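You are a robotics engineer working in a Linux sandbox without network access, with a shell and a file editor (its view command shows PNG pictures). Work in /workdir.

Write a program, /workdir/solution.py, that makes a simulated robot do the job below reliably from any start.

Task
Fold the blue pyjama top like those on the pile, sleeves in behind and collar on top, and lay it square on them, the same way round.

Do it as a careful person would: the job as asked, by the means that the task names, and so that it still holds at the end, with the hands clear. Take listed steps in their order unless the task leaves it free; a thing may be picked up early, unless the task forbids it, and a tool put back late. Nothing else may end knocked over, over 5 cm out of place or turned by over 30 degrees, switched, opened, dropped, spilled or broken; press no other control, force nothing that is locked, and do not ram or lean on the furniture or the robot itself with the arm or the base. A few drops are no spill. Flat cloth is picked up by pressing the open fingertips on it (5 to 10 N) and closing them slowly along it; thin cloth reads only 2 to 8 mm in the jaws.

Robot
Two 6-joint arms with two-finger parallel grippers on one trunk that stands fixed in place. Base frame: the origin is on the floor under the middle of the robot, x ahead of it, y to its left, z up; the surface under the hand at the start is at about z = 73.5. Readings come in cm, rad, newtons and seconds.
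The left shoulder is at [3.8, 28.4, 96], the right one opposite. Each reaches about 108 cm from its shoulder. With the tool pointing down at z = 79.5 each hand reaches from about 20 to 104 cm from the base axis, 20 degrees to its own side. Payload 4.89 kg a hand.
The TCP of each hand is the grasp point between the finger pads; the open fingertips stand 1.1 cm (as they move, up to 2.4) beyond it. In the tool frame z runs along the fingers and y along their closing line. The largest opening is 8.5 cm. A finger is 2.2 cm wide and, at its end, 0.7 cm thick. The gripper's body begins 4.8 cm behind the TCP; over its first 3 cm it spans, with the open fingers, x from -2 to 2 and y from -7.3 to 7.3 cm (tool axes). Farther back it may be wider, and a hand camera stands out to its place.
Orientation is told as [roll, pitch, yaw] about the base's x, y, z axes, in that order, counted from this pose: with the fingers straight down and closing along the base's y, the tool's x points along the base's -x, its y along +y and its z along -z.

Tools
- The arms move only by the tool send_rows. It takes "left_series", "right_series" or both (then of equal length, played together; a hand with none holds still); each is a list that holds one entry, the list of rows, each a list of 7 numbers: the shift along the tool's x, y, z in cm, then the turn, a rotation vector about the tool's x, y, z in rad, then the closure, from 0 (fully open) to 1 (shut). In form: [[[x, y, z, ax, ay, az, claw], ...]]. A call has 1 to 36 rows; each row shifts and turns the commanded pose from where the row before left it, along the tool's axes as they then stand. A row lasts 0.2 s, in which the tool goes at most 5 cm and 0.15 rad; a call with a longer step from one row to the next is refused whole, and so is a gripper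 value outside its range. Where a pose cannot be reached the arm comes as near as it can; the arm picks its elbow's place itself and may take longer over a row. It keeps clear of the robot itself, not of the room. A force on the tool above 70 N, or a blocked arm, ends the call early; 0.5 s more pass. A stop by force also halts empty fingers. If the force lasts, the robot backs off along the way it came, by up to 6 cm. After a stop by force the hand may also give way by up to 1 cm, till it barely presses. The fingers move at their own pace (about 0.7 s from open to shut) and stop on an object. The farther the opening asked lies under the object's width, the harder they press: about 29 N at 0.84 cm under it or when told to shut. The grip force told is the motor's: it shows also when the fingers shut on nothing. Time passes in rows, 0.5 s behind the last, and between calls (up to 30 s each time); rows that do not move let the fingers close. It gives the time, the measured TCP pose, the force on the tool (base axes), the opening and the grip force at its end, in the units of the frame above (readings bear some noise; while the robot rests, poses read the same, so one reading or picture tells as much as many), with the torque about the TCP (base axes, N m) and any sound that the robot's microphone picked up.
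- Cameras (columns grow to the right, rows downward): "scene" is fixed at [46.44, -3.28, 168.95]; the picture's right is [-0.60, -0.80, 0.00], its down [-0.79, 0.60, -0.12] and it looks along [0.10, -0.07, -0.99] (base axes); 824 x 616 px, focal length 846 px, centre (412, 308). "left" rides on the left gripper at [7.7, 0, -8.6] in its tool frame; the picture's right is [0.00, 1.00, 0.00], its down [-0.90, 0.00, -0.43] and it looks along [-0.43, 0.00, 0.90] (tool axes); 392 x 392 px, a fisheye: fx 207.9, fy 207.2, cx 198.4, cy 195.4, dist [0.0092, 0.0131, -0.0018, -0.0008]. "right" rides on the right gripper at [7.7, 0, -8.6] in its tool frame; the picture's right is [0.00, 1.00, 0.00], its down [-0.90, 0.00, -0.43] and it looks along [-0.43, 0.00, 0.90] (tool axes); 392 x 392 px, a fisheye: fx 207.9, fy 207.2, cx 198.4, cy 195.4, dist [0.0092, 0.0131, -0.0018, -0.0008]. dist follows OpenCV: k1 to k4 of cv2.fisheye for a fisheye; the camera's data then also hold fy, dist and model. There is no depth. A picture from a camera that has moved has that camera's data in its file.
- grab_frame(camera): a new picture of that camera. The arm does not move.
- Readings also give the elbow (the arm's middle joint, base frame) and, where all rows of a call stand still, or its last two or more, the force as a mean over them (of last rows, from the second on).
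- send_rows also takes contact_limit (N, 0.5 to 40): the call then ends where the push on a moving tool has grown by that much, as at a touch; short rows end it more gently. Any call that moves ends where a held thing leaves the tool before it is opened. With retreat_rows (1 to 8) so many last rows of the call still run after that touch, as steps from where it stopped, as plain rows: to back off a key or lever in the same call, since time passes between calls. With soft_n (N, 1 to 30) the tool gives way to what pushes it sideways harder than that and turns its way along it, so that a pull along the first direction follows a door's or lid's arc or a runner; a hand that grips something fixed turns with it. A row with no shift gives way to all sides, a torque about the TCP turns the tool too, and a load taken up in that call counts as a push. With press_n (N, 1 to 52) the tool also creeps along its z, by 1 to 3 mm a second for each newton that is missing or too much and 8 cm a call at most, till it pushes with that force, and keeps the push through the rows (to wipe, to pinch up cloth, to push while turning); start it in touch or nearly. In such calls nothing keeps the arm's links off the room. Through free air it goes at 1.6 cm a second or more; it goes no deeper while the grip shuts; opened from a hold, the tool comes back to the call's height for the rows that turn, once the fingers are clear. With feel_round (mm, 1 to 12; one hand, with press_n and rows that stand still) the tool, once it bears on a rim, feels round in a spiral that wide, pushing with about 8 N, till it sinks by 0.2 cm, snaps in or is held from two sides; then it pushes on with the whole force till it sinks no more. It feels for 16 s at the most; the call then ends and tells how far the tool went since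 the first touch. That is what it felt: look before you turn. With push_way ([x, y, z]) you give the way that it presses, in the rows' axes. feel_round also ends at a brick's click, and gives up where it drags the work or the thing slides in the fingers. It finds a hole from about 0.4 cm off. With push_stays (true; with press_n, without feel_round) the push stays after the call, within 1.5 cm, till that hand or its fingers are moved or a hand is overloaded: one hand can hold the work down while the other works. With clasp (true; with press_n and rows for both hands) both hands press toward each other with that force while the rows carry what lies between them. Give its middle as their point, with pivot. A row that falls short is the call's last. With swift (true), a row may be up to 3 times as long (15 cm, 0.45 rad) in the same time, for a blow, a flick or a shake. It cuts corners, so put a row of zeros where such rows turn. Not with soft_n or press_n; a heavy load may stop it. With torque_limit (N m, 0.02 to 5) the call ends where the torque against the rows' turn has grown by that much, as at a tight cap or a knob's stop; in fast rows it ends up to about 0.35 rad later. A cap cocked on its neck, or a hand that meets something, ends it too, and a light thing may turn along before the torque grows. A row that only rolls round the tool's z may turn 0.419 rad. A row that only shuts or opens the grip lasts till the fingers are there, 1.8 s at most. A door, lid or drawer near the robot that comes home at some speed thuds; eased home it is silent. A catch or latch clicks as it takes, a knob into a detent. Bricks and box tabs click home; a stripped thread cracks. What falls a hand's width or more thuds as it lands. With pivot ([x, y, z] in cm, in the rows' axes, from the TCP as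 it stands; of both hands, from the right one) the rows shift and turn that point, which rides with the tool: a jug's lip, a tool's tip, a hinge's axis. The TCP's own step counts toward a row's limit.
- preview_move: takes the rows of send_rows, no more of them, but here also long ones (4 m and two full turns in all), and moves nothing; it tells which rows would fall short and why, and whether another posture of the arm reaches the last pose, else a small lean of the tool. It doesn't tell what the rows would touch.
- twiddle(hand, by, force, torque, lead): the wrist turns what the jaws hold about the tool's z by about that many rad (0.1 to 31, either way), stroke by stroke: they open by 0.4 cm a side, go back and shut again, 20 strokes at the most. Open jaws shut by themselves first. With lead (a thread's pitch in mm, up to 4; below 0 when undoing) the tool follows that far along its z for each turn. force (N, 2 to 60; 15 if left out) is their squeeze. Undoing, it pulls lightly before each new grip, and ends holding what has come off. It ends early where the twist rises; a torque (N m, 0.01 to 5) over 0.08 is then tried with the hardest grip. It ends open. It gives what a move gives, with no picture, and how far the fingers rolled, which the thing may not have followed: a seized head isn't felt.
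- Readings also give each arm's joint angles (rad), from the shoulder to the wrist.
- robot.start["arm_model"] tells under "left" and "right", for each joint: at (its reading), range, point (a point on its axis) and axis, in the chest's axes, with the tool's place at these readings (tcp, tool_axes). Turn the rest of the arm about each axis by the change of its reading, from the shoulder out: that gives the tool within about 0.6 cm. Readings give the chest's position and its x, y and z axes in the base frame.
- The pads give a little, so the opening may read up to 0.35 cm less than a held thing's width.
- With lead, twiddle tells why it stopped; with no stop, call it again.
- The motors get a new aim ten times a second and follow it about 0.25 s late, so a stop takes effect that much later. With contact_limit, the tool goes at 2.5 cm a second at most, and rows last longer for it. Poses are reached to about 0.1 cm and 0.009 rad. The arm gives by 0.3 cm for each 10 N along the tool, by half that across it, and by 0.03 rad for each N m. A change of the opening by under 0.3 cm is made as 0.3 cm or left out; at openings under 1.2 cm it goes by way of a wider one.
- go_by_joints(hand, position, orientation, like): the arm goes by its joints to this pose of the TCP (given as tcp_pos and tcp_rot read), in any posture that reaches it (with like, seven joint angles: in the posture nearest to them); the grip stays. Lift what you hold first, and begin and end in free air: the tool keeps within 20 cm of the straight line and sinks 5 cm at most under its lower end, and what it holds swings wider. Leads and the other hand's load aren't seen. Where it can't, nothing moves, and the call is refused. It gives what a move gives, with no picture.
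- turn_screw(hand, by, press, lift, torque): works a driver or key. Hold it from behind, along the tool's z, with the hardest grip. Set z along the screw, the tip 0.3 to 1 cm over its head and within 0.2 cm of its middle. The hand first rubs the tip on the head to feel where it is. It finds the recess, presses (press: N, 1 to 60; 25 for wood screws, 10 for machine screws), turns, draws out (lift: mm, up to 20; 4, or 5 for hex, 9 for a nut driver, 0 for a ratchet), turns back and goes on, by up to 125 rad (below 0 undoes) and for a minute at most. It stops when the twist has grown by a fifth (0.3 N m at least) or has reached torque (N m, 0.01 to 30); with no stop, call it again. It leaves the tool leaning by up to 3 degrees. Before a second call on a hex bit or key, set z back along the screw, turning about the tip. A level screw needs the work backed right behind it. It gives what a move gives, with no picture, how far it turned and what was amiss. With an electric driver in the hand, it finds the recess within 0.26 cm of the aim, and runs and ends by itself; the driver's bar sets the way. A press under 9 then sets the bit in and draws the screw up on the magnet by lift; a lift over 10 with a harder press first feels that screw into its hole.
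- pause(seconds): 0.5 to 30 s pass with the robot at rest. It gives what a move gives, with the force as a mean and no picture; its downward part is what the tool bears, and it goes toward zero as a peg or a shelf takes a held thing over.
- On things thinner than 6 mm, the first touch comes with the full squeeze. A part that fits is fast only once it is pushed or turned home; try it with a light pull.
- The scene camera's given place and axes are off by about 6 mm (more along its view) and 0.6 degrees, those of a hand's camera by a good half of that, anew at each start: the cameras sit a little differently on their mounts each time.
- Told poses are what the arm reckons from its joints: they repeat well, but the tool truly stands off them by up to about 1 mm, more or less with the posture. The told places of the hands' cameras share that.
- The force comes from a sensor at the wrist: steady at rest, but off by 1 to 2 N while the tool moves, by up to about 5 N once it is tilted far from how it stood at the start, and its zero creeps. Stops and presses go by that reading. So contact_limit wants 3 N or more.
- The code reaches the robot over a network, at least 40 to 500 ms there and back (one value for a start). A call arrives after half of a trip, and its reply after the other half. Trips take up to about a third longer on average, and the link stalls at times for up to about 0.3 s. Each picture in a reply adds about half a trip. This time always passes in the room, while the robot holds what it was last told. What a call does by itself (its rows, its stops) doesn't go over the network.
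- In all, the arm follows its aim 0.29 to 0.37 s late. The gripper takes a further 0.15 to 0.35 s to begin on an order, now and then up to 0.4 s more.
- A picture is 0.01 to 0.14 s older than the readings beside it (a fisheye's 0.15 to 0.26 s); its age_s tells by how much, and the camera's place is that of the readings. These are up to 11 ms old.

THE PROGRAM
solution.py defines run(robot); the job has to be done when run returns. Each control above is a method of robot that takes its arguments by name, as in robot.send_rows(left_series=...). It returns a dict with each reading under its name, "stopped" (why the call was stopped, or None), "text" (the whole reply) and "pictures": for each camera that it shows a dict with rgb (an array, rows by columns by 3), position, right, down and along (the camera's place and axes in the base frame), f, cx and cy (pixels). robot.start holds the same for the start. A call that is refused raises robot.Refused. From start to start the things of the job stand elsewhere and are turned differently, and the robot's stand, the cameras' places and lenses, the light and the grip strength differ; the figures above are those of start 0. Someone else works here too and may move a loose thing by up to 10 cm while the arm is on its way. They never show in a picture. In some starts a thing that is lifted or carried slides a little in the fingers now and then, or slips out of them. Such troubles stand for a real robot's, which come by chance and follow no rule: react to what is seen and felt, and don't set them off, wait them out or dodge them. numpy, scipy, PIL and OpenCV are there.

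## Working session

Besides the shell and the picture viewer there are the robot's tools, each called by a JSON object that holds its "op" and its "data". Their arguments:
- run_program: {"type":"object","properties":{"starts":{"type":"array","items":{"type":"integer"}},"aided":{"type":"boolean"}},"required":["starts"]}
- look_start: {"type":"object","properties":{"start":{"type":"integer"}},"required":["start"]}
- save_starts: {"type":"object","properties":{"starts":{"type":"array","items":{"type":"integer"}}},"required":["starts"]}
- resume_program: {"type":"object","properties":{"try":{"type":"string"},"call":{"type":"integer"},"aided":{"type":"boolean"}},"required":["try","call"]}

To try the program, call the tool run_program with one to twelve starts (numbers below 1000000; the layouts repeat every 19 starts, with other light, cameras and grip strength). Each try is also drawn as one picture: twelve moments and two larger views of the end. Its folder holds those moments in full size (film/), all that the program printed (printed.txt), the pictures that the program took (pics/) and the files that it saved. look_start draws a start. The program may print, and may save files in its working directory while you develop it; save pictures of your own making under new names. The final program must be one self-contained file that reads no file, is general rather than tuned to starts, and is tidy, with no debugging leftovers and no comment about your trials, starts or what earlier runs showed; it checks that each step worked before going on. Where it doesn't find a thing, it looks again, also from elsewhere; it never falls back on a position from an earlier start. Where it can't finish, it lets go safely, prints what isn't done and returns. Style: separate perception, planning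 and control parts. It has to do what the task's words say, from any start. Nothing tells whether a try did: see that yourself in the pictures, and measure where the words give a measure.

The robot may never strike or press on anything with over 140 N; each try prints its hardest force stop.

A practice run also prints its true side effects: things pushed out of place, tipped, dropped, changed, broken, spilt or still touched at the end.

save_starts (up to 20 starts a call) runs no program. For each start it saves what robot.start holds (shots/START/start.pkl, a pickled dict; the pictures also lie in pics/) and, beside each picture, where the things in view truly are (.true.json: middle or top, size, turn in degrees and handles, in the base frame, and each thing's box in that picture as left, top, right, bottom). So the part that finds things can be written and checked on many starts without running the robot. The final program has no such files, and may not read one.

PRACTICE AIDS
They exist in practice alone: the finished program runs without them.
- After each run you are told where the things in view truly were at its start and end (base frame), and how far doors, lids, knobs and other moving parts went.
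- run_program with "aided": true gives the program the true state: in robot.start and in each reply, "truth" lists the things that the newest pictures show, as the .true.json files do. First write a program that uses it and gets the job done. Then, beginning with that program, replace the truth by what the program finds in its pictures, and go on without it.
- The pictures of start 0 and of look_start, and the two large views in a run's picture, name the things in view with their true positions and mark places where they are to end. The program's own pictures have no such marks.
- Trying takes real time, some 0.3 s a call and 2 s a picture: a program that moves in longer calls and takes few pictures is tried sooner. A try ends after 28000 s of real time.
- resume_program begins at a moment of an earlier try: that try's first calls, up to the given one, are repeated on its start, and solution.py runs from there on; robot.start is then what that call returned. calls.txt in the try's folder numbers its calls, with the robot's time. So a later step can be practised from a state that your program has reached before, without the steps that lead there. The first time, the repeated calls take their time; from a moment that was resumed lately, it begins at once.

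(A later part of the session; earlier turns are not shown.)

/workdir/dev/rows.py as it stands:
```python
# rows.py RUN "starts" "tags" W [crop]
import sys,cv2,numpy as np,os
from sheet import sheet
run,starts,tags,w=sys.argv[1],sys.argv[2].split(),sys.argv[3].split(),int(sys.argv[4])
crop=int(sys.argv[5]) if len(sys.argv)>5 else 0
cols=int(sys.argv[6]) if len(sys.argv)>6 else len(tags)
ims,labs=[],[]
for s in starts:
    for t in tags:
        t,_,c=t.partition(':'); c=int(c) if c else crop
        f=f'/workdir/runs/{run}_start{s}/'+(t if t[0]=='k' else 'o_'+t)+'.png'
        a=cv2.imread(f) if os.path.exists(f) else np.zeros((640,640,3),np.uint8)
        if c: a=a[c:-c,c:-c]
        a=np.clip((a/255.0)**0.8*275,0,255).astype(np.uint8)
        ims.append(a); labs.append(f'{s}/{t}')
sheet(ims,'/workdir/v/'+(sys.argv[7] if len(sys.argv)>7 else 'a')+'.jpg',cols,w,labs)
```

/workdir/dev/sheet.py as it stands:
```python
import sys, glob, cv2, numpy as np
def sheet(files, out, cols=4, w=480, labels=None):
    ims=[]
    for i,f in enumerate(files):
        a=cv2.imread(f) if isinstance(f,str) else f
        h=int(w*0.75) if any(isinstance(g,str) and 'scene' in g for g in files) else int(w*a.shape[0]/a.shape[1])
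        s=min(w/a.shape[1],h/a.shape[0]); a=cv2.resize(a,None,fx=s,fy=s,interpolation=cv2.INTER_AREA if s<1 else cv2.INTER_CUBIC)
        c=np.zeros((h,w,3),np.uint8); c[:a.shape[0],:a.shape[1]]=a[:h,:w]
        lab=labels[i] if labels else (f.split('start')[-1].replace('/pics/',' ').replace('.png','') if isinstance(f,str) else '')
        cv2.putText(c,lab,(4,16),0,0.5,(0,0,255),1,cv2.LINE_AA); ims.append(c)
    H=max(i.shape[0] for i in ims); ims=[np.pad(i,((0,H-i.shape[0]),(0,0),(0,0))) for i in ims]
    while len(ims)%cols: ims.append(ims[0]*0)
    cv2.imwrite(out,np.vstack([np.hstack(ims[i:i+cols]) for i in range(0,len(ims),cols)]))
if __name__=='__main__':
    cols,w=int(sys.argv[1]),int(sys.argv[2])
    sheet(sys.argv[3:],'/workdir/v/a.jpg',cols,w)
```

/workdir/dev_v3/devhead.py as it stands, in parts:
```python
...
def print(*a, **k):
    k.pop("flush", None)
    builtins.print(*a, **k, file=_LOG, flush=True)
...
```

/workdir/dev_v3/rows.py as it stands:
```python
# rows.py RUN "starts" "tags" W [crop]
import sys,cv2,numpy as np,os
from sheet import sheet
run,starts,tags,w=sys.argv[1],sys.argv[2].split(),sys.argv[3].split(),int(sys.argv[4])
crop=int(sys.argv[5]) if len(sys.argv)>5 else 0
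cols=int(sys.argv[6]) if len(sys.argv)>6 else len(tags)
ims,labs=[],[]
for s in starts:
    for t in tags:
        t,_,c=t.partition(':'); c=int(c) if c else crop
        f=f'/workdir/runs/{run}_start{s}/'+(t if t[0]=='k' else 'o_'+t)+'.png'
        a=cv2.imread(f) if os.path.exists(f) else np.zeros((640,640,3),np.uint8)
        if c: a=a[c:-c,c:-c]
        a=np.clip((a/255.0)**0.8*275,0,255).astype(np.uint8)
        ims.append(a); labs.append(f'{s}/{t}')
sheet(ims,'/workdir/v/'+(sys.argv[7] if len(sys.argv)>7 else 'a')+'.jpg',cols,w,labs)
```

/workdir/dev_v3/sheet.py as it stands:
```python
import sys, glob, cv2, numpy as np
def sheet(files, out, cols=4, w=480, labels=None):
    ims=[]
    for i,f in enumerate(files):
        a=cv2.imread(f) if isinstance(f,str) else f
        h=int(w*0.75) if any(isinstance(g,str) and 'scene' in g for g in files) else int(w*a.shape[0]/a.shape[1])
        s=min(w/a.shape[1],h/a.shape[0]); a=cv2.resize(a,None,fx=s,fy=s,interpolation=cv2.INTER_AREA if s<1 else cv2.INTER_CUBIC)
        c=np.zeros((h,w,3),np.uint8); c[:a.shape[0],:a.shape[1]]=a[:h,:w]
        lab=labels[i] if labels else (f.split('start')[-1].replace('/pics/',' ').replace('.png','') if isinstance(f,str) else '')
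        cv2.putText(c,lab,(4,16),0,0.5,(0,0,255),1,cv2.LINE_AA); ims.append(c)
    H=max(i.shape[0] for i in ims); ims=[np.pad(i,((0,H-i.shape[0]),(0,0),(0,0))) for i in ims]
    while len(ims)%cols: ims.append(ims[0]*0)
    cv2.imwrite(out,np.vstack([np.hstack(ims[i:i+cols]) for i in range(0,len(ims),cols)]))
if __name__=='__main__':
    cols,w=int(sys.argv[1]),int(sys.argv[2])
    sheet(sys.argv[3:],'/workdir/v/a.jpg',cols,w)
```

```bash
cd /workdir; ls runs/020_start22 runs/020_start22/film | head -70 | tr '\n' ' '; tail -12 runs/020_start22/calls.txt | cut -c1-300; tail -22 runs/020_start22/log.txt | cut -c1-250; cat dev/u8.py
```

```text
runs/020_start22: calib.pkl calls.txt cam_1.pkl cam_10.pkl cam_2.pkl cam_3.pkl cam_4.pkl cam_5.pkl cam_6.pkl cam_7.pkl cam_8.pkl cam_9.pkl film film.png log.txt o_1.png o_10.png o_2.png o_3.png o_4.png o_5.png o_6.png o_7.png o_8.png o_9.png o_end.png pics printed.txt solution.py  runs/020_start22/film: 00_0s.png 01_24s.png 02_42s.png 03_65s.png 04_77s.png 05_102s.png 06_115s.png 07_140s.png 08_158s.png 09_188s.png 10_210s.png 11_251s.png 113 226.9 s send_rows
114 227.0 s grab_frame
115 228.5 s send_rows
116 229.8 s send_rows
117 232.4 s send_rows
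118 240.5 s send_rows
119 242.7 s send_rows
120 243.8 s send_rows
121 245.2 s send_rows
122 248.5 s send_rows
123 248.6 s grab_frame
124 251.2 s send_rows
  mv t=211.6 w=1204 n=2  | l [31.44 -9.07 77.46 -1.61 -0.69  0.02] g1.8 F[-0.5, 0.5, 1.5] | r [ 32.65 -24.02  77.57   1.54  -0.17   0.18] g1.8 F[-0.2, -0.1, 0.2] 
  mv t=213.0 w=1217 n=3  | l [28.07 -8.91 80.09 -1.61 -0.7   0.03] g1.8 F[-0.6, 0.7, 1.5] | r [ 30.94 -23.4   81.11   1.54  -0.18   0.18] g1.8 F[-0.7, -0.3, -0.7] 
  mv t=217.5 w=1226 n=19  | l [ 37.88  40.   113.58   0.     0.     0.  ] g8.52 F[-0.7, -0.5, 0.3] | r [ 42.89 -17.1  103.5   -0.     0.     0.  ] g8.52 F[-0.5, -0.3, 0.4] 
VIEW 9 area 415 [ 41.75 -17.24] [([[35.7, -22.1, 74.4], [36.9, -14.2, 74.3], [41.9, -14.7, 74.6], [41.2, -21.8, 74.3]], [29.9, -17.1, 73.7], 77.4)]
PACKET [ 52.78 -17.44] 3.13 L 23.4 w 18.4 marks [10.44 -0.21] []
  mv t=221.4 w=1232 n=14  | l [ 37.97  40.   113.49   0.     0.     0.  ] g8.52 F[-0.6, -0.3, -0.3] | r [ 54.46 -60.89 104.38  -0.    -0.01  -0.  ] g8.52 F[-0.3, -0.1, 0.7] 
PILE [ 50.78 -60.95] -0.7 22.4 x 18.5 top 77.9 [([50.8, -61.1, 76.6], -90.0), ([50.7, -60.8, 74.5], -92.0)]
TOW cost 5.81 n 89 [  0.96   1.47   2.81   7.15  18.05  43.05  81.03 106.08] lever 34.2
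PLAN twists 1 cost 0.34
  mv t=226.9 w=1239 n=21  | l [ 37.96  40.   113.5   -0.    -0.01   0.  ] g8.52 F[-0.6, 0.0, 0.4] | r [ 51.06 -10.15  83.37   2.17   0.01   0.  ] g4.41 F[-0.3, -0.1, 1.0] 
  mv t=228.5 w=1251 n=3  | r [ 51.29 -10.2   76.55   2.16  -0.    -0.  ] g4.44 F[-0.2, 0.1, 4.8] 
  mv t=229.8 w=1272 n=3 {'press_n': 7.0} | r [ 51.28 -10.21  76.45   2.16  -0.    -0.  ] g4.44 F[-0.5, -0.4, 6.7] 
  mv t=232.4 w=1312 n=2 {'press_n': 7.0} | r [ 51.36 -10.23  76.67   2.15  -0.     0.  ] g0.69 F[-1.1, -0.2, 7.6] 
  mv t=240.5 w=1450 n=36  | r [ 56.65 -57.49  90.34  -0.9   -0.47  -0.38] g0.51 F[-0.2, 1.1, 0.5] 
  mv t=242.7 w=1491 n=7  | r [ 40.61 -68.02  81.61  -0.97  -0.5   -0.34] g0.48 F[0.4, 1.4, 0.5] 
  mv t=243.8 w=1512 n=2  | r [ 39.95 -68.53  81.61  -0.97  -0.5   -0.34] g2.4 F[-0.2, 1.4, 0.5] 
  mv t=245.2 w=1521 n=3  | r [ 37.43 -70.12  84.58  -0.97  -0.5   -0.34] g2.4 F[-0.5, 1.0, 0.6] 
  mv t=248.5 w=1524 n=13  | l [ 37.97  40.   113.5    0.     0.    -0.  ] g8.52 F[-0.5, 0.3, 0.5] | r [ 54.93 -60.87 107.42  -0.    -0.    -0.  ] g8.52 F[-0.6, -0.2, 0.0] 
VIEW 10 area 398 [ 50.31 -60.56] [([[56.6, -53.9, 78.6], [56.1, -61.8, 78.5], [51.0, -62.0, 78.9], [51.4, -54.6, 78.5]], [61.9, -60.6, 77.8], 81.2)]
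STACK union [-11.29  -9.15] [11.27 10.01] ('miss 0.3', array([ 0.01, -0.18]), 'turn -0.6')
TRUE pile [(array([ 0.02, -0.15]), -90.0), (array([-0.09,  0.15]), -92.0)] corners [-10.7  -7.9] [10.2 -9.1] [9.6 9.7] [-11.1   9.9] neck [11.1  0.5] 77.8 own [5.8 7.2] [ 5.3 -0.7] [ 0.2 -0.9] [0.6 6.5] top 81.2
  mv t=251.2 w=1528 n=8  | l [ 37.97  40.01 113.5   -0.01  -0.01  -0.  ] g8.52 F[-0.4, 0.2, 0.3] | r [ 37.94 -40.08 113.54  -0.     0.     0.  ] g8.52 F[-0.5, -0.2, 0.2] 
exec(open('a_geom.py').read()); import pickle
np.set_printoptions(precision=1,suppress=True,linewidth=200)
D=pickle.load(open('/tmp/tows.pkl','rb')); T=pickle.load(open('/tmp/turns.pkl','rb'))
y=np.array([np.degrees(heading(-d['lever']))-T[s] for s,d in D.items()]); print(list(D),y)
def sim(d,b0,b1,mode):
    P=d['P']; a=d['h0']; B=Block(d['plan'],0)
    for p,q in zip(P,P[1:]):
        h=p[2]-TOUCH_Z
        if mode==1: h-=4.2*np.clip(0.5-B.beside(p[:2]-14*direction(a))/10,0,1)
        bar=np.interp((h/14.7)**2,(0,1),(b0,b1))
        if mode==2: bar=b0 if np.argmax(P[:,2])>np.flatnonzero((P==p).all(1))[0] and h<10 else b1
        a+=(q-p)[:2]@perp(direction(a))/bar
    return -np.degrees(a-d['h1'])
for mode in (0,1,2):
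  R=[]
  for b0 in (10,12,14,16,18,21,25,30):
    for b1 in (3,5,7,9,11,13,15,18,22):
        r=np.array([sim(d,b0,b1,mode) for d in D.values()])-y; R.append((r.std(),b0,b1,-r.mean(),r-r.mean()))
  for r in sorted(R,key=lambda r:r[0])[:4]: print(mode,'rms %.2f'%r[0],r[1:3],'eq %.1f'%r[3],r[4])
```

```bash
cd /workdir/dev; python3 - <<'E'
import re,glob,numpy as np
np.set_printoptions(precision=1,suppress=True,linewidth=220,floatmode='fixed',sign=' ')
num=lambda l:[float(x) for x in re.findall(r'-?\d+\.?\d*(?:e-?\d+)?',l)]
for run in ('019','020'):
  for d in sorted(glob.glob(f'/workdir/runs/{run}_start*')):
    L=open(d+'/log.txt').read().split('\n')
    t=[l for l in L if l.startswith('TRUE')][0]; st=num([l for l in L if l.startswith('STACK')][0]); pk=num([l for l in L if l.startswith('PACKET')][0])
    c=np.array(num(t.split('corners')[1].split('neck')[0])).reshape(4,2); neck=num(t.split('neck')[1].split('own')[0]); pl=num(t.split('corners')[0])
    c=c[np.argsort(np.arctan2(c[:,1],c[:,0]))]
    a=np.radians(st[7])
    print(d[-11:].ljust(11),'neck seen %5.1f true %5.1f'%(st[6]+11*a+0*pl[1],neck[1]),'union',np.array(st[:4]),'true NR FR FL NL',*c,'pile',np.array(pl[:2]))
E
```

```text
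/019_start0 neck seen   0.6 true  -0.7 union [-12.7 -10.8  10.7  11.2] true NR FR FL NL [-12.3  -8.2] [  9.2 -10.5] [ 10.3   7.7] [-10.2  10.6] pile [ 0.1 -0.1]
/019_start1 neck seen  -0.0 true   0.0 union [-11.3  -9.9  11.3  11.0] true NR FR FL NL [-10.8  -8.5] [  9.0 -10.2] [  9.8  10.9] [-10.1  10.3] pile [-0.0 -0.2]
019_start10 neck seen   0.4 true   0.8 union [-12.2  -9.5  11.3  11.2] true NR FR FL NL [-11.2  -8.9] [10.1 -9.6] [  8.1  12.1] [-10.4  10.1] pile [ 0.1  0.0]
019_start13 neck seen   0.3 true  -2.2 union [-13.2 -10.2  10.8  11.6] true NR FR FL NL [-13.1  -7.7] [  8.8 -10.5] [ 8.7  9.7] [-9.9 10.7] pile [-0.1 -0.1]
019_start15 neck seen  -2.0 true  -3.5 union [-12.6 -11.7  12.1  13.5] true NR FR FL NL [-12.8  -8.5] [  7.6 -13.0] [ 11.2   9.5] [  0.1  15.7] pile [ 0.1 -0.0]
019_start18 neck seen  -6.0 true  -6.5 union [-11.2 -12.0  12.6   9.6] true NR FR FL NL [-11.8  -8.1] [ 10.7 -11.7] [ 12.5   4.6] [-5.6 10.4] pile [ 0.3 -0.2]
/019_start2 neck seen   0.9 true   1.2 union [-12.2  -9.4  10.5  12.2] true NR FR FL NL [-10.3  -8.9] [10.1 -8.8] [  7.6  12.0] [-12.5   8.6] pile [ 0.1 -0.1]
/019_start4 neck seen   1.3 true   0.6 union [-12.1 -10.4  11.1  12.1] true NR FR FL NL [-10.9  -9.3] [10.3 -9.5] [  6.7  11.6] [-11.2  11.8] pile [-0.1 -0.2]
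/019_start5 neck seen   0.2 true  -0.8 union [-11.8  -9.8  10.7  10.7] true NR FR FL NL [-11.2  -8.6] [ 9.7 -9.7] [ 9.3  9.9] [-11.2  10.2] pile [ 0.2  0.1]
/019_start6 neck seen   1.6 true   1.5 union [-12.5  -9.1  10.9  12.6] true NR FR FL NL [-11.5  -7.5] [10.4 -7.3] [  8.2  12.8] [-12.7  10.3] pile [-0.1 -0.0]
/019_start7 neck seen  -1.7 true  -2.2 union [-11.2 -11.1  11.0   9.8] true NR FR FL NL [-9.9 -9.1] [10.4 -9.6] [ 10.4   9.1] [-9.1 10.2] pile [-0.9 -0.3]
/019_start8 neck seen  -2.9 true  -2.6 union [-11.8 -11.1  11.9   9.4] true NR FR FL NL [-11.6  -8.1] [  9.7 -11.6] [ 10.6   9.4] [-7.5  9.4] pile [ 0.0  0.1]
020_start22 neck seen  -0.3 true   0.5 union [-11.3  -9.2  11.3  10.0] true NR FR FL NL [-10.7  -7.9] [10.2 -9.1] [ 9.6  9.7] [-11.1   9.9] pile [ 0.0 -0.1]
020_start27 neck seen   1.3 true   2.3 union [-12.2  -9.4  11.5  10.9] true NR FR FL NL [-10.4  -9.6] [11.3 -7.4] [  8.9  11.4] [-12.6   9.6] pile [ 0.0  0.0]
020_start28 neck seen   2.8 true   4.2 union [-13.7  -9.6  11.4  12.2] true NR FR FL NL [-9.9 -9.5] [11.2 -5.5] [  6.4  13.3] [-14.3   8.9] pile [-0.1  0.1]
020_start29 neck seen   2.3 true   2.7 union [-12.1  -8.7  11.1  11.9] true NR FR FL NL [-10.0  -7.7] [10.7 -7.0] [  7.3  12.6] [-12.5   8.7] pile [-0.1 -0.1]
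020_start30 neck seen   0.2 true   0.9 union [-11.2  -9.3  11.9  10.6] true NR FR FL NL [-10.6  -8.4] [10.8 -9.2] [  9.7  10.2] [-11.0  10.2] pile [-0.1 -0.1]
020_start31 neck seen   1.1 true   1.8 union [-10.8  -9.7  11.2  11.0] true NR FR FL NL [-9.1 -8.8] [11.0 -6.6] [  9.8  11.3] [-10.8  10.1] pile [-0.5 -0.2]
020_start33 neck seen   1.9 true   2.0 union [-11.2  -9.3  12.5  11.4] true NR FR FL NL [-9.2 -8.5] [12.8 -4.2] [ 10.4  12.1] [-11.5   9.4] pile [ 0.1  0.0]
020_start34 neck seen  -1.5 true   0.2 union [-11.9 -10.0  11.7   9.8] true NR FR FL NL [-11.7  -8.6] [11.1 -8.7] [ 10.0   9.7] [-11.4  10.1] pile [-0.1  0.0]
020_start35 neck seen   3.3 true   4.7 union [-13.4  -8.5  10.1  13.1] true NR FR FL NL [-9.6 -8.7] [10.3 -5.0] [  6.2  13.8] [-13.8   8.7] pile [ 0.0 -0.2]
020_start36 neck seen   1.2 true   3.1 union [-12.1  -9.1  12.2  11.1] true NR FR FL NL [-10.4  -8.8] [11.6 -5.2] [  9.5  11.7] [-12.4   8.7] pile [-0.0  0.0]
020_start37 neck seen   0.7 true   1.4 union [-12.5  -9.6  11.3  10.7] true NR FR FL NL [-11.0  -9.3] [10.9 -8.1] [  8.8  10.9] [-12.3   9.7] pile [ 0.2 -0.1]
020_start38 neck seen  -0.9 true   1.4 union [-12.2  -9.3  11.6  10.8] true NR FR FL NL [-10.8  -8.7] [12.7 -3.5] [  9.1  11.6] [-11.8   9.5] pile [-0.1 -0.5]
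```

```bash
cd /workdir; for s in 22 27 28 29 30 31 33 34 35 36 37 38; do echo == $s; grep -E "^(FLAT)" runs/020_start$s/log.txt | cut -c1-130; done; cd dev; python3 rows.py 020 "27 29 31 35" "3 4 5 6 7 8" 320 60
```

```text
== 22
FLAT [ 39.8  -26.69] 0.03 L 27.9 w 30.6 flat 0.508 marks 2 [25.6  20.78] [ 24.71 -25.01]
FLAT [ 28.49 -27.24] -0.01 L 42.0 w 31.4 flat 0.938 marks 0 [30.51 22.52] [ 35.07 -17.84]
FLAT [ 28.   -16.32] -0.04 L 41.1 w 31.0 flat 0.929 marks 0 [30.9  22.99] [ 33.01 -19.16]
FLAT [ 28.2  -26.92] -0.02 L 41.3 w 31.0 flat 0.934 marks 0 [30.39 23.46] [ 33.73 -18.49]
FLAT [ 28.   -16.64] -0.01 L 41.4 w 30.9 flat 0.938 marks 0 [30.66 23.42] [ 26.93 -22.  ]
== 27
FLAT [ 45.   -31.34] -0.01 L 27.5 w 30.8 flat 0.522 marks 3 [24.63 20.75] [ 23.81 -25.06]
FLAT [ 34.   -33.87] 0.01 L 42.2 w 31.2 flat 0.927 marks 0 [31.56 19.01] [ 33.65 -18.81]
FLAT [ 33.16 -22.87] -0.03 L 41.9 w 30.9 flat 0.939 marks 0 [31.43 19.88] [ 29.44 -24.6 ]
FLAT [ 33.25 -33.19] 0.03 L 41.7 w 30.7 flat 0.931 marks 0 [31.21 20.21] [ 29.37 -24.95]
FLAT [ 33.25 -22.51] -0.02 L 42.1 w 30.8 flat 0.944 marks 0 [31.37 20.89] [ 31.01 -24.73]
FLAT [ 33.18 -33.32] -0.02 L 42.7 w 30.9 flat 0.956 marks 0 [31.58 21.2 ] [ 32.54 -24.19]
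FLAT [ 33.2  -22.38] 0.00 L 43.0 w 30.8 flat 0.952 marks 0 [32.09 21.24] [ 32.5  -24.36]
== 28
FLAT [ 36.4  -22.71] 0.00 L 26.7 w 30.8 flat 0.497 marks 3 [25.29 18.99] [ 24.48 -24.01]
FLAT [ 25.37 -25.62] 0.01 L 42.2 w 31.3 flat 0.946 marks 0 [30.46 21.7 ] [ 34.44 -18.74]
FLAT [ 23.31 -14.96] -0.03 L 42.1 w 31.2 flat 0.953 marks 0 [31.6  22.55] [ 33.92 -20.  ]
FLAT [ 24.59 -24.56] -0.04 L 42.6 w 31.1 flat 0.956 marks 0 [31.77 22.59] [ 34.96 -19.12]
FLAT [ 23.77 -14.46] -0.01 L 43.1 w 31.1 flat 0.961 marks 0 [32.81 22.57] [ 33.62 -20.22]
FLAT [ 25.36 -25.33] -0.02 L 42.5 w 31.3 flat 0.961 marks 0 [32.29 22.63] [ 30.57 -20.8 ]
FLAT [ 23.58 -13.85] -0.03 L 43.2 w 31.2 flat 0.962 marks 0 [32.79 22.79] [ 31.72 -23.86]
== 29
FLAT [ 33.2  -24.21] 0.01 L 27.7 w 30.9 flat 0.512 marks 2 [25.83 20.33] [ 25.53 -25.07]
FLAT [ 22.4  -25.37] 0.02 L 42.5 w 31.2 flat 0.911 marks 0 [30.01 18.95] [ 34.82 -18.76]
FLAT [ 21.81 -14.92] -0.03 L 42.7 w 31.4 flat 0.943 marks 0 [32.41 19.32] [ 30.71 -22.75]
FLAT [ 22.44 -25.18] 0.01 L 42.4 w 30.9 flat 0.940 marks 0 [31.91 19.35] [ 32.6  -22.06]
FLAT [ 22.6  -14.72] -0.02 L 42.5 w 31.4 flat 0.946 marks 0 [31.86 19.88] [ 32.79 -21.71]
FLAT [ 23.27 -24.33] -0.03 L 42.7 w 30.6 flat 0.945 marks 0 [31.89 19.79] [ 32.07 -22.03]
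FLAT [ 22.6 -14.8] -0.00 L 42.6 w 31.6 flat 0.952 marks 0 [32.4  19.81] [ 32.01 -24.19]
== 30
FLAT [ 47.89 -25.71] 0.09 L 27.0 w 31.0 flat 0.509 marks 3 [24.43 19.97] [ 23.41 -24.12]
FLAT [ 36.79 -29.09] 0.10 L 42.8 w 31.6 flat 0.931 marks 0 [31.9  20.27] [ 35.16 -17.67]
FLAT [ 34.39 -19.22] 0.08 L 43.1 w 31.5 flat 0.958 marks 0 [33.24 21.65] [ 29.12 -22.56]
FLAT [ 36.59 -29.5 ] 0.12 L 42.9 w 31.5 flat 0.958 marks 0 [33.03 21.96] [ 29.24 -23.51]
FLAT [ 35.58 -17.8 ] 0.08 L 43.1 w 31.7 flat 0.958 marks 0 [32.61 22.33] [ 31.23 -24.92]
== 31
FLAT [ 52.64 -21.79] 0.11 L 27.1 w 30.5 flat 0.499 marks 3 [26.32 19.1 ] [ 22.93 -24.2 ]
FLAT [ 41.7  -24.72] 0.06 L 41.7 w 31.1 flat 0.892 marks 0 [30.12 19.11] [ 34.94 -16.65]
FLAT [ 38.51 -14.71] 0.03 L 41.9 w 30.9 flat 0.934 marks 0 [29.62 20.92] [ 29.16 -22.08]
FLAT [ 40.78 -25.17] 0.10 L 42.3 w 31.0 flat 0.944 marks 0 [30.19 21.15] [ 32.54 -21.73]
FLAT [ 40.08 -14.2 ] 0.08 L 42.4 w 31.3 flat 0.953 marks 0 [30.22 21.12] [ 32.37 -22.02]
FLAT [ 41.64 -25.03] 0.08 L 42.5 w 31.3 flat 0.955 marks 0 [30.65 21.11] [ 29.99 -22.19]
FLAT [ 39.94 -14.25] 0.09 L 42.6 w 31.4 flat 0.955 marks 0 [30.18 21.1 ] [ 30.08 -22.48]
== 33
FLAT [ 34.77 -25.84] 0.11 L 27.6 w 30.4 flat 0.516 marks 3 [25.56 20.65] [ 23.31 -23.16]
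FLAT [ 23.22 -30.53] 0.16 L 43.0 w 30.9 flat 0.929 marks 0 [32.95 20.92] [ 35.43 -17.57]
FLAT [ 22.58 -18.8 ] 0.06 L 42.8 w 31.1 flat 0.959 marks 0 [33.37 22.73] [ 33.22 -18.33]
FLAT [ 24.23 -29.59] 0.13 L 42.7 w 30.8 flat 0.948 marks 0 [33.74 22.2 ] [ 35.96 -17.83]
FLAT [ 22.71 -18.63] 0.07 L 42.8 w 30.8 flat 0.955 marks 0 [33.36 22.55] [ 28.77 -19.84]
FLAT [ 24.17 -29.37] 0.13 L 42.6 w 31.0 flat 0.951 marks 0 [33.67 21.89] [ 32.45 -19.29]
FLAT [ 22.96 -18.61] 0.08 L 42.8 w 30.9 flat 0.964 marks 0 [33.26 22.75] [ 30.11 -23.75]
== 34
FLAT [ 50.59 -25.71] -0.06 L 27.7 w 30.7 flat 0.526 marks 3 [23.63 21.11] [ 23.97 -22.95]
FLAT [ 38.91 -28.79] -0.04 L 42.7 w 31.4 flat 0.949 marks 0 [31.43 23.59] [ 35.38 -17.49]
FLAT [ 37.99 -18.47] -0.03 L 42.6 w 31.4 flat 0.964 marks 0 [32.5 23.1] [ 32.07 -20.53]
FLAT [ 38.05 -29.47] 0.01 L 42.9 w 31.2 flat 0.970 marks 0 [32.81 23.1 ] [ 32.91 -20.7 ]
FLAT [ 38.   -18.77] 0.00 L 43.0 w 30.8 flat 0.965 marks 0 [32.41 23.55] [ 29.98 -22.45]
== 35
FLAT [ 42.6  -33.87] -0.00 L 30.3 w 30.8 flat 0.571 marks 2 [25.35 20.14] [ 28.06 -23.85]
FLAT [ 32.59 -35.29] 0.08 L 41.8 w 31.0 flat 0.927 marks 0 [30.67 21.  ] [ 34.43 -17.86]
FLAT [ 29.59 -24.51] 0.07 L 42.1 w 30.9 flat 0.940 marks 0 [31.44 21.51] [ 33.27 -19.73]
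FLAT [ 31.77 -34.82] 0.08 L 42.2 w 31.0 flat 0.937 marks 0 [31.32 21.73] [ 34.58 -19.08]
FLAT [ 30.69 -24.51] 0.09 L 42.3 w 31.2 flat 0.951 marks 0 [31.85 21.88] [ 31.97 -20.51]
FLAT [ 31.8  -35.54] 0.11 L 42.4 w 31.0 flat 0.946 marks 0 [31.96 21.79] [ 33.75 -20.66]
FLAT [ 30.77 -24.25] 0.08 L 42.2 w 31.1 flat 0.946 marks 0 [31.65 21.81] [ 33.49 -20.87]
== 36
FLAT [ 53.3  -21.56] 0.10 L 27.9 w 30.5 flat 0.505 marks 2 [25.25 20.57] [ 23.54 -23.07]
FLAT [ 42.24 -25.09] 0.14 L 42.9 w 31.6 flat 0.928 marks 0 [32.85 18.5 ] [ 31.47 -20.08]
FLAT [ 40.79 -14.69] 0.10 L 42.9 w 31.7 flat 0.937 marks 0 [33.32 18.15] [ 31.51 -25.27]
FLAT [ 42.01 -25.06] 0.08 L 43.0 w 31.5 flat 0.950 marks 0 [32.58 19.17] [ 32.37 -24.54]
FLAT [ 41.28 -14.5 ] 0.12 L 43.2 w 31.4 flat 0.937 marks 0 [32.75 18.56] [ 32.   -24.86]
FLAT [ 42.61 -24.96] 0.07 L 43.1 w 31.5 flat 0.946 marks 0 [31.26 19.59] [ 32.32 -24.6 ]
FLAT [ 41.38 -15.03] 0.12 L 42.9 w 31.5 flat 0.941 marks 0 [33.17 19.18] [ 31.65 -24.96]
== 37
FLAT [ 47.2  -32.04] -0.01 L 28.9 w 31.0 flat 0.535 marks 2 [27.03 20.47] [ 25.41 -24.74]
FLAT [ 37.8  -21.79] -0.02 L 42.9 w 31.2 flat 0.950 marks 0 [32.74 23.06] [ 30.63 -20.59]
FLAT [ 37.92 -33.22] 0.02 L 41.8 w 31.4 flat 0.948 marks 0 [31.07 24.54] [ 30.56 -21.26]
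FLAT [ 37.94 -22.39] 0.02 L 41.8 w 31.2 flat 0.958 marks 0 [30.49 22.62] [ 29.63 -23.17]
== 38
FLAT [ 51.49 -30.33] 0.88 L 33.2 w 23.0 flat 0.470 marks 0 [25.96 13.65] [ 19.36 -17.11]
FLAT [ 45.25 -19.88] 0.15 L 42.2 w 34.6 flat 0.704 marks 0 [23.24 16.17] [ 29.57 -19.38]
FLAT [50.9  -3.63] -1.32 L 40.9 w 26.5 flat 0.767 marks 0 [29.35 25.53] [ 26.59 -19.22]
FLAT [ 40.1 -18.6] -0.04 L 42.3 w 30.8 flat 0.902 marks 0 [31.79 18.31] [ 33.88 -18.44]
FLAT [38.59 -8.28] -0.02 L 42.5 w 30.9 flat 0.929 marks 0 [32.83 18.17] [ 31.5  -23.07]
FLAT [ 39.41 -18.7 ] -0.01 L 42.6 w 30.9 flat 0.936 marks 0 [32.49 18.48] [ 31.92 -23.53]
FLAT [38.75 -8.48] -0.01 L 43.5 w 30.9 flat 0.931 marks 0 [34.54 18.1 ] [ 32.99 -23.51]
FLAT [ 40.  -18.5] -0.01 L 43.0 w 31.0 flat 0.947 marks 0 [28.43 22.13] [ 32.99 -23.64]
FLAT [38.53 -8.32] -0.02 L 43.4 w 31.0 flat 0.942 marks 0 [29.11 22.66] [ 33.66 -23.45]
```

View /workdir/v/a.jpg

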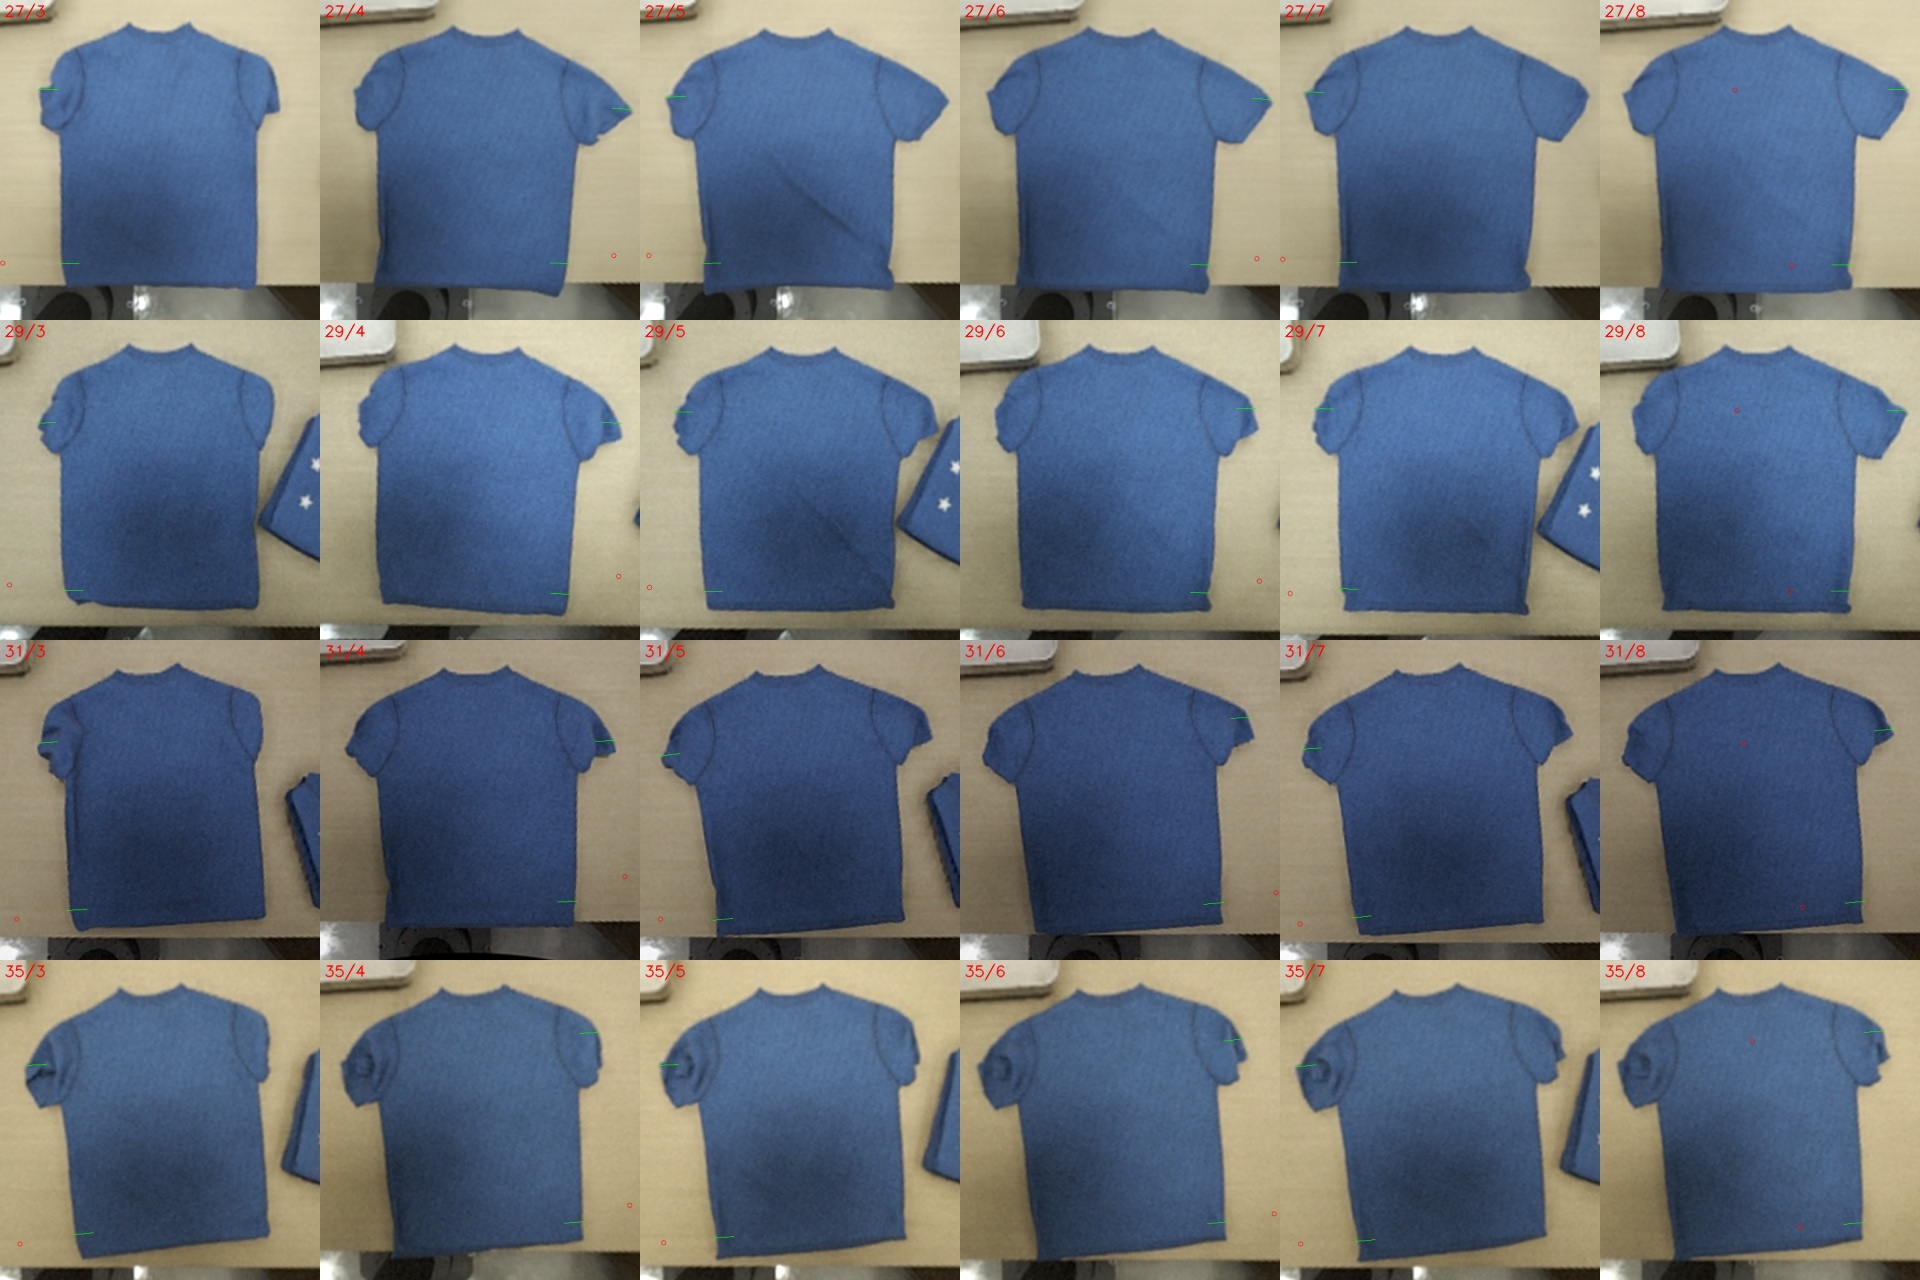

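```bash
cd /workdir; cp -r dev dev_v4; cd dev; cat ed.py; cat smoke.py t5.py fake.py
```

```text
def sub(f,a,b,n=1):
    s=open(f).read(); assert s.count(a)>=1,(f,a); s=s.replace(a,b) if n==0 else s.replace(a,b,n); open(f,'w').write(s)
def cut(f,a,b,new):
    s=open(f).read(); i=s.index(a); j=s.index(b,i) if b else len(s); open(f,'w').write(s[:i]+new+s[j:])
import os,sys,pickle,time
sys.path.insert(0,'/workdir/dev')
from ld import *
from fake import Fake
os.makedirs('/tmp/sm_start70',exist_ok=True); os.chdir('/tmp/sm_start70'); open('log.txt','w')
G={}; exec(open('/workdir/solution.py').read(),G)
sv=survey(13); c=lambda k:pickle.load(open(f'/workdir/runs/011_start70/cam_{k}.pkl','rb'))
seq=[sv[k] for k in ("L","R","P0","P1","P2","P1","P2","P0","H","H2")]+[None,c(1),None,c(3),None,c(3),None,c(3),None,c(3),None,c(4),None,c(5),None,c(7),sv["P0"],c(7),c(8),None,c(8),None,c(8)]
R=Fake(13); prev=[None]
def grab(camera):
    d=seq.pop(0) or prev[0]; prev[0]=d; return dict(pictures={camera:d})
R.grab_frame=grab
t=time.time(); G['run'](R); print(time.time()-t,len(seq))
exec(open('a_geom.py').read()); exec(open('b_see.py').read()); exec(open('c_plan.py').read().replace('print(','LASTP('))
from ld import *
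import pickle,time,sys,types
from multiprocessing import Pool
np.set_printoptions(precision=1,suppress=True,linewidth=200)
last=[None]
def LASTP(x,*a):
    if x.startswith('PLAN'): last[0]=x.split()[-1]
class V: z=74; seen=np.ones(GRID_SHAPE,bool); blue=seen; light=np.ones(GRID_SHAPE)
def mk(poly): return Shape(filled(poly),V)
def setup(s):
    st=pickle.load(open(f'/workdir/shots/{s}/start.pkl','rb')); room=Room(st); sv=survey(s)
    room.furnish(Table([Camera(sv[k]) for k in 'LR']))
    th=sv_truth(s)
    c,a=th
    F=Frame(c,direction(a)); pl=types.SimpleNamespace(top=77.7,centre=np.array(c),frame=F,length=22.7,width=18.7,plan=Frame(F.at(-11.35),F.up).rectangle(22.7,18.7)); pl.block=Block(pl.plan,76.2); room.pile=pl
    return room
P={0:(72,-54,10),1:(46,-69,-9),2:(49,-60,23),3:(51,-61,2),4:(47,-80,30),5:(53,-62,3),6:(40,-67,2),7:(54,-79,6),8:(58,-72,-30),9:(56,-63,-18),10:(41,-54,-27),11:(63,-69,1),12:(57,-54,16),13:(50,-65,-4),14:(42,-55,21),15:(65,-72,-15),16:(53,-64,-14),17:(55,-51,-2),18:(70,-94,8)}
def sv_truth(s): return P[s][:2],np.radians(P[s][2])
def go(s):
    room=setup(s); t0=time.time(); site=choose_site(room); T=room.table
    out=f'{s:2d} n{T.near:.0f} l{T.left:.0f} site back {site.origin[0]-T.near:.0f} y {site.origin[1]:.0f} a {heading(site.up):.1f} {time.time()-t0:.1f}s'
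    def tr(name,strokes):
        p=room.assign(strokes); return f' {name}:{last[0]}'
    t=json.load(open(f'/workdir/shots/{s}/pics/000_scene.true.json'))['things']; t=[x for x in t if x['name']=='blue pyjama top']
    if t:
        t=t[0]; cl, cr = np.array(t["own_corners"][2][:2]), np.array(t["own_corners"][3][:2]); G = Frame(cl, direction(heading(cl - cr) - 0.64))
        sh=types.SimpleNamespace(centre=np.array(t['centre'][:2]))
        pair=[(0,G.at(-1.3,1.1),direction(heading(G.up)-0.26),0),(0,G.at(-12.4,-13.3),direction(heading(G.up)-0.85),0)]
        out+=tr('cuff',heap_stretch(sh,pair,landing(site),0))
    L=landing(site); hem=(L,L.at(40,15.3),L.at(40,-15.3)); hem=(Frame(L.at(10),L.up),L.at(10,15.3),L.at(10,-15.3))
    out+=tr('hem',hem_lift(hem,False,L))
    flat=mk(site.at(*PATTERN.T))
    out+=tr('dl',side_draw(Garment(mk(L.at(*PATTERN.T)),L.up,22),1,(3,32.5),site))+tr('dr',side_draw(Garment(flat,L.up,22),-1,(3,32.5),L))
    for sd in(-1,1): out+=tr('side',side_fold(flat,site,sd,18.7,(3,32.5)))
    strip=Garment(mk(site.at(*np.clip(PATTERN,(-99,-9.2),(99,9.2)).T)),site.up,34)
    nearest=max(T.near+7.5,33)
    out+=tr('collar',collar_fold(strip,23.2,nearest))
    pk=Packet(mk(Frame(site.at(19.5+max(1.2,nearest-site.origin[0])),-site.up).rectangle(23.2,18.7)),-site.up)
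    tow=Tow(room,pk,Frame(room.pile.frame.at(-11.6),room.pile.frame.up)); t0=time.time()
    stroke=next(tow.climbs()); out+=tr('tow',[stroke])+f' {time.time()-t0:.1f}s'
    pl,_,w,hd=tow.dev; sk=np.abs(wrap(w-hd)); out+=f' c{tow._cost(*tow.dev):.1f} skew {sk.max():.2f} {np.degrees(wrap(hd[::-1][0:56:7]-tow.last)).round()}'
    im=np.full((500,700,3),255,np.uint8); px=lambda q:np.round(np.stack([(45-np.atleast_2d(q)[:,1])*4.4,(120-np.atleast_2d(q)[:,0])*4.4],1)).astype(np.int32)
    for poly,c in [(np.array([(T.near,T.left),(T.far,T.left),(T.far,-120),(T.near,-120)]),(0,0,0))]+[(b,(0,0,255)) for b in T.things]+[(room.pile.plan,(0,0,255)),(site.at(*PATTERN.T),(255,100,0)),(L.at(*PATTERN.T),(255,220,150))]:
        cv2.polylines(im,[px(poly)],True,c,2)
    cv2.polylines(im,[px(pl)],False,(0,150,0),2)
    for i in list(range(0,len(pl),12))+[-1]:
        up=direction(hd[i]-tow.lever); F=Frame(pl[i],up); F=Frame(F.at(*-tow.corner),up); cv2.polylines(im,[px(F.rectangle(22.3,18.4))],True,(200,0,200),1)
    return out,im
if __name__=='__main__':
    from sheet import sheet
    r=Pool(8).map(go,range(19))
    for o,_ in r: print(o)
    sheet([i for _,i in r],'/workdir/v/a.jpg',4,450,[str(i) for i in range(19)])
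"""Kinematic stand-in for the robot: checks rows and replays a drawn top view."""
import pickle, numpy as np
from scipy.spatial.transform import Rotation
class Fake:
    class Refused(Exception): pass
    def __init__(s, start):
        s.start=pickle.load(open(f'/workdir/shots/{start}/start.pkl','rb')); s.r=dict(s.start); s.t=0
        s.P={h:np.array(s.r[h+'_tcp_pos']) for h in('left','right')}
        s.R={h:Rotation.from_euler('xyz',s.r[h+'_tcp_rot']).as_matrix()@np.diag([-1.,1,-1]) for h in s.P}
    def send_rows(s, **k):
        for h in s.P:
            for row in k.get(h+'_series',[[]])[0]:
                assert np.linalg.norm(row[:3])<=5 and np.linalg.norm(row[3:6])<=0.15 and 0<=row[6]<=1,row
                s.P[h]=s.P[h]+s.R[h]@row[:3]; s.R[h]=s.R[h]@Rotation.from_rotvec(row[3:6]).as_matrix(); s.r[h+'_finger_gap']=round(max(0.4,8.5*(1-row[6])),2)
            s.r[h+'_tcp_pos']=list(s.P[h]); s.r[h+'_tcp_rot']=list(Rotation.from_matrix(s.R[h]@np.diag([-1.,1,-1])).as_euler('xyz'))
        n=max(len(k.get(h+'_series',[[]])[0]) for h in s.P); assert 0<n<=36
        s.t+=0.2*n+0.7; s.r['time']=s.t
        return dict(s.r)
    def grab_frame(s, camera): return dict(s.r)
```

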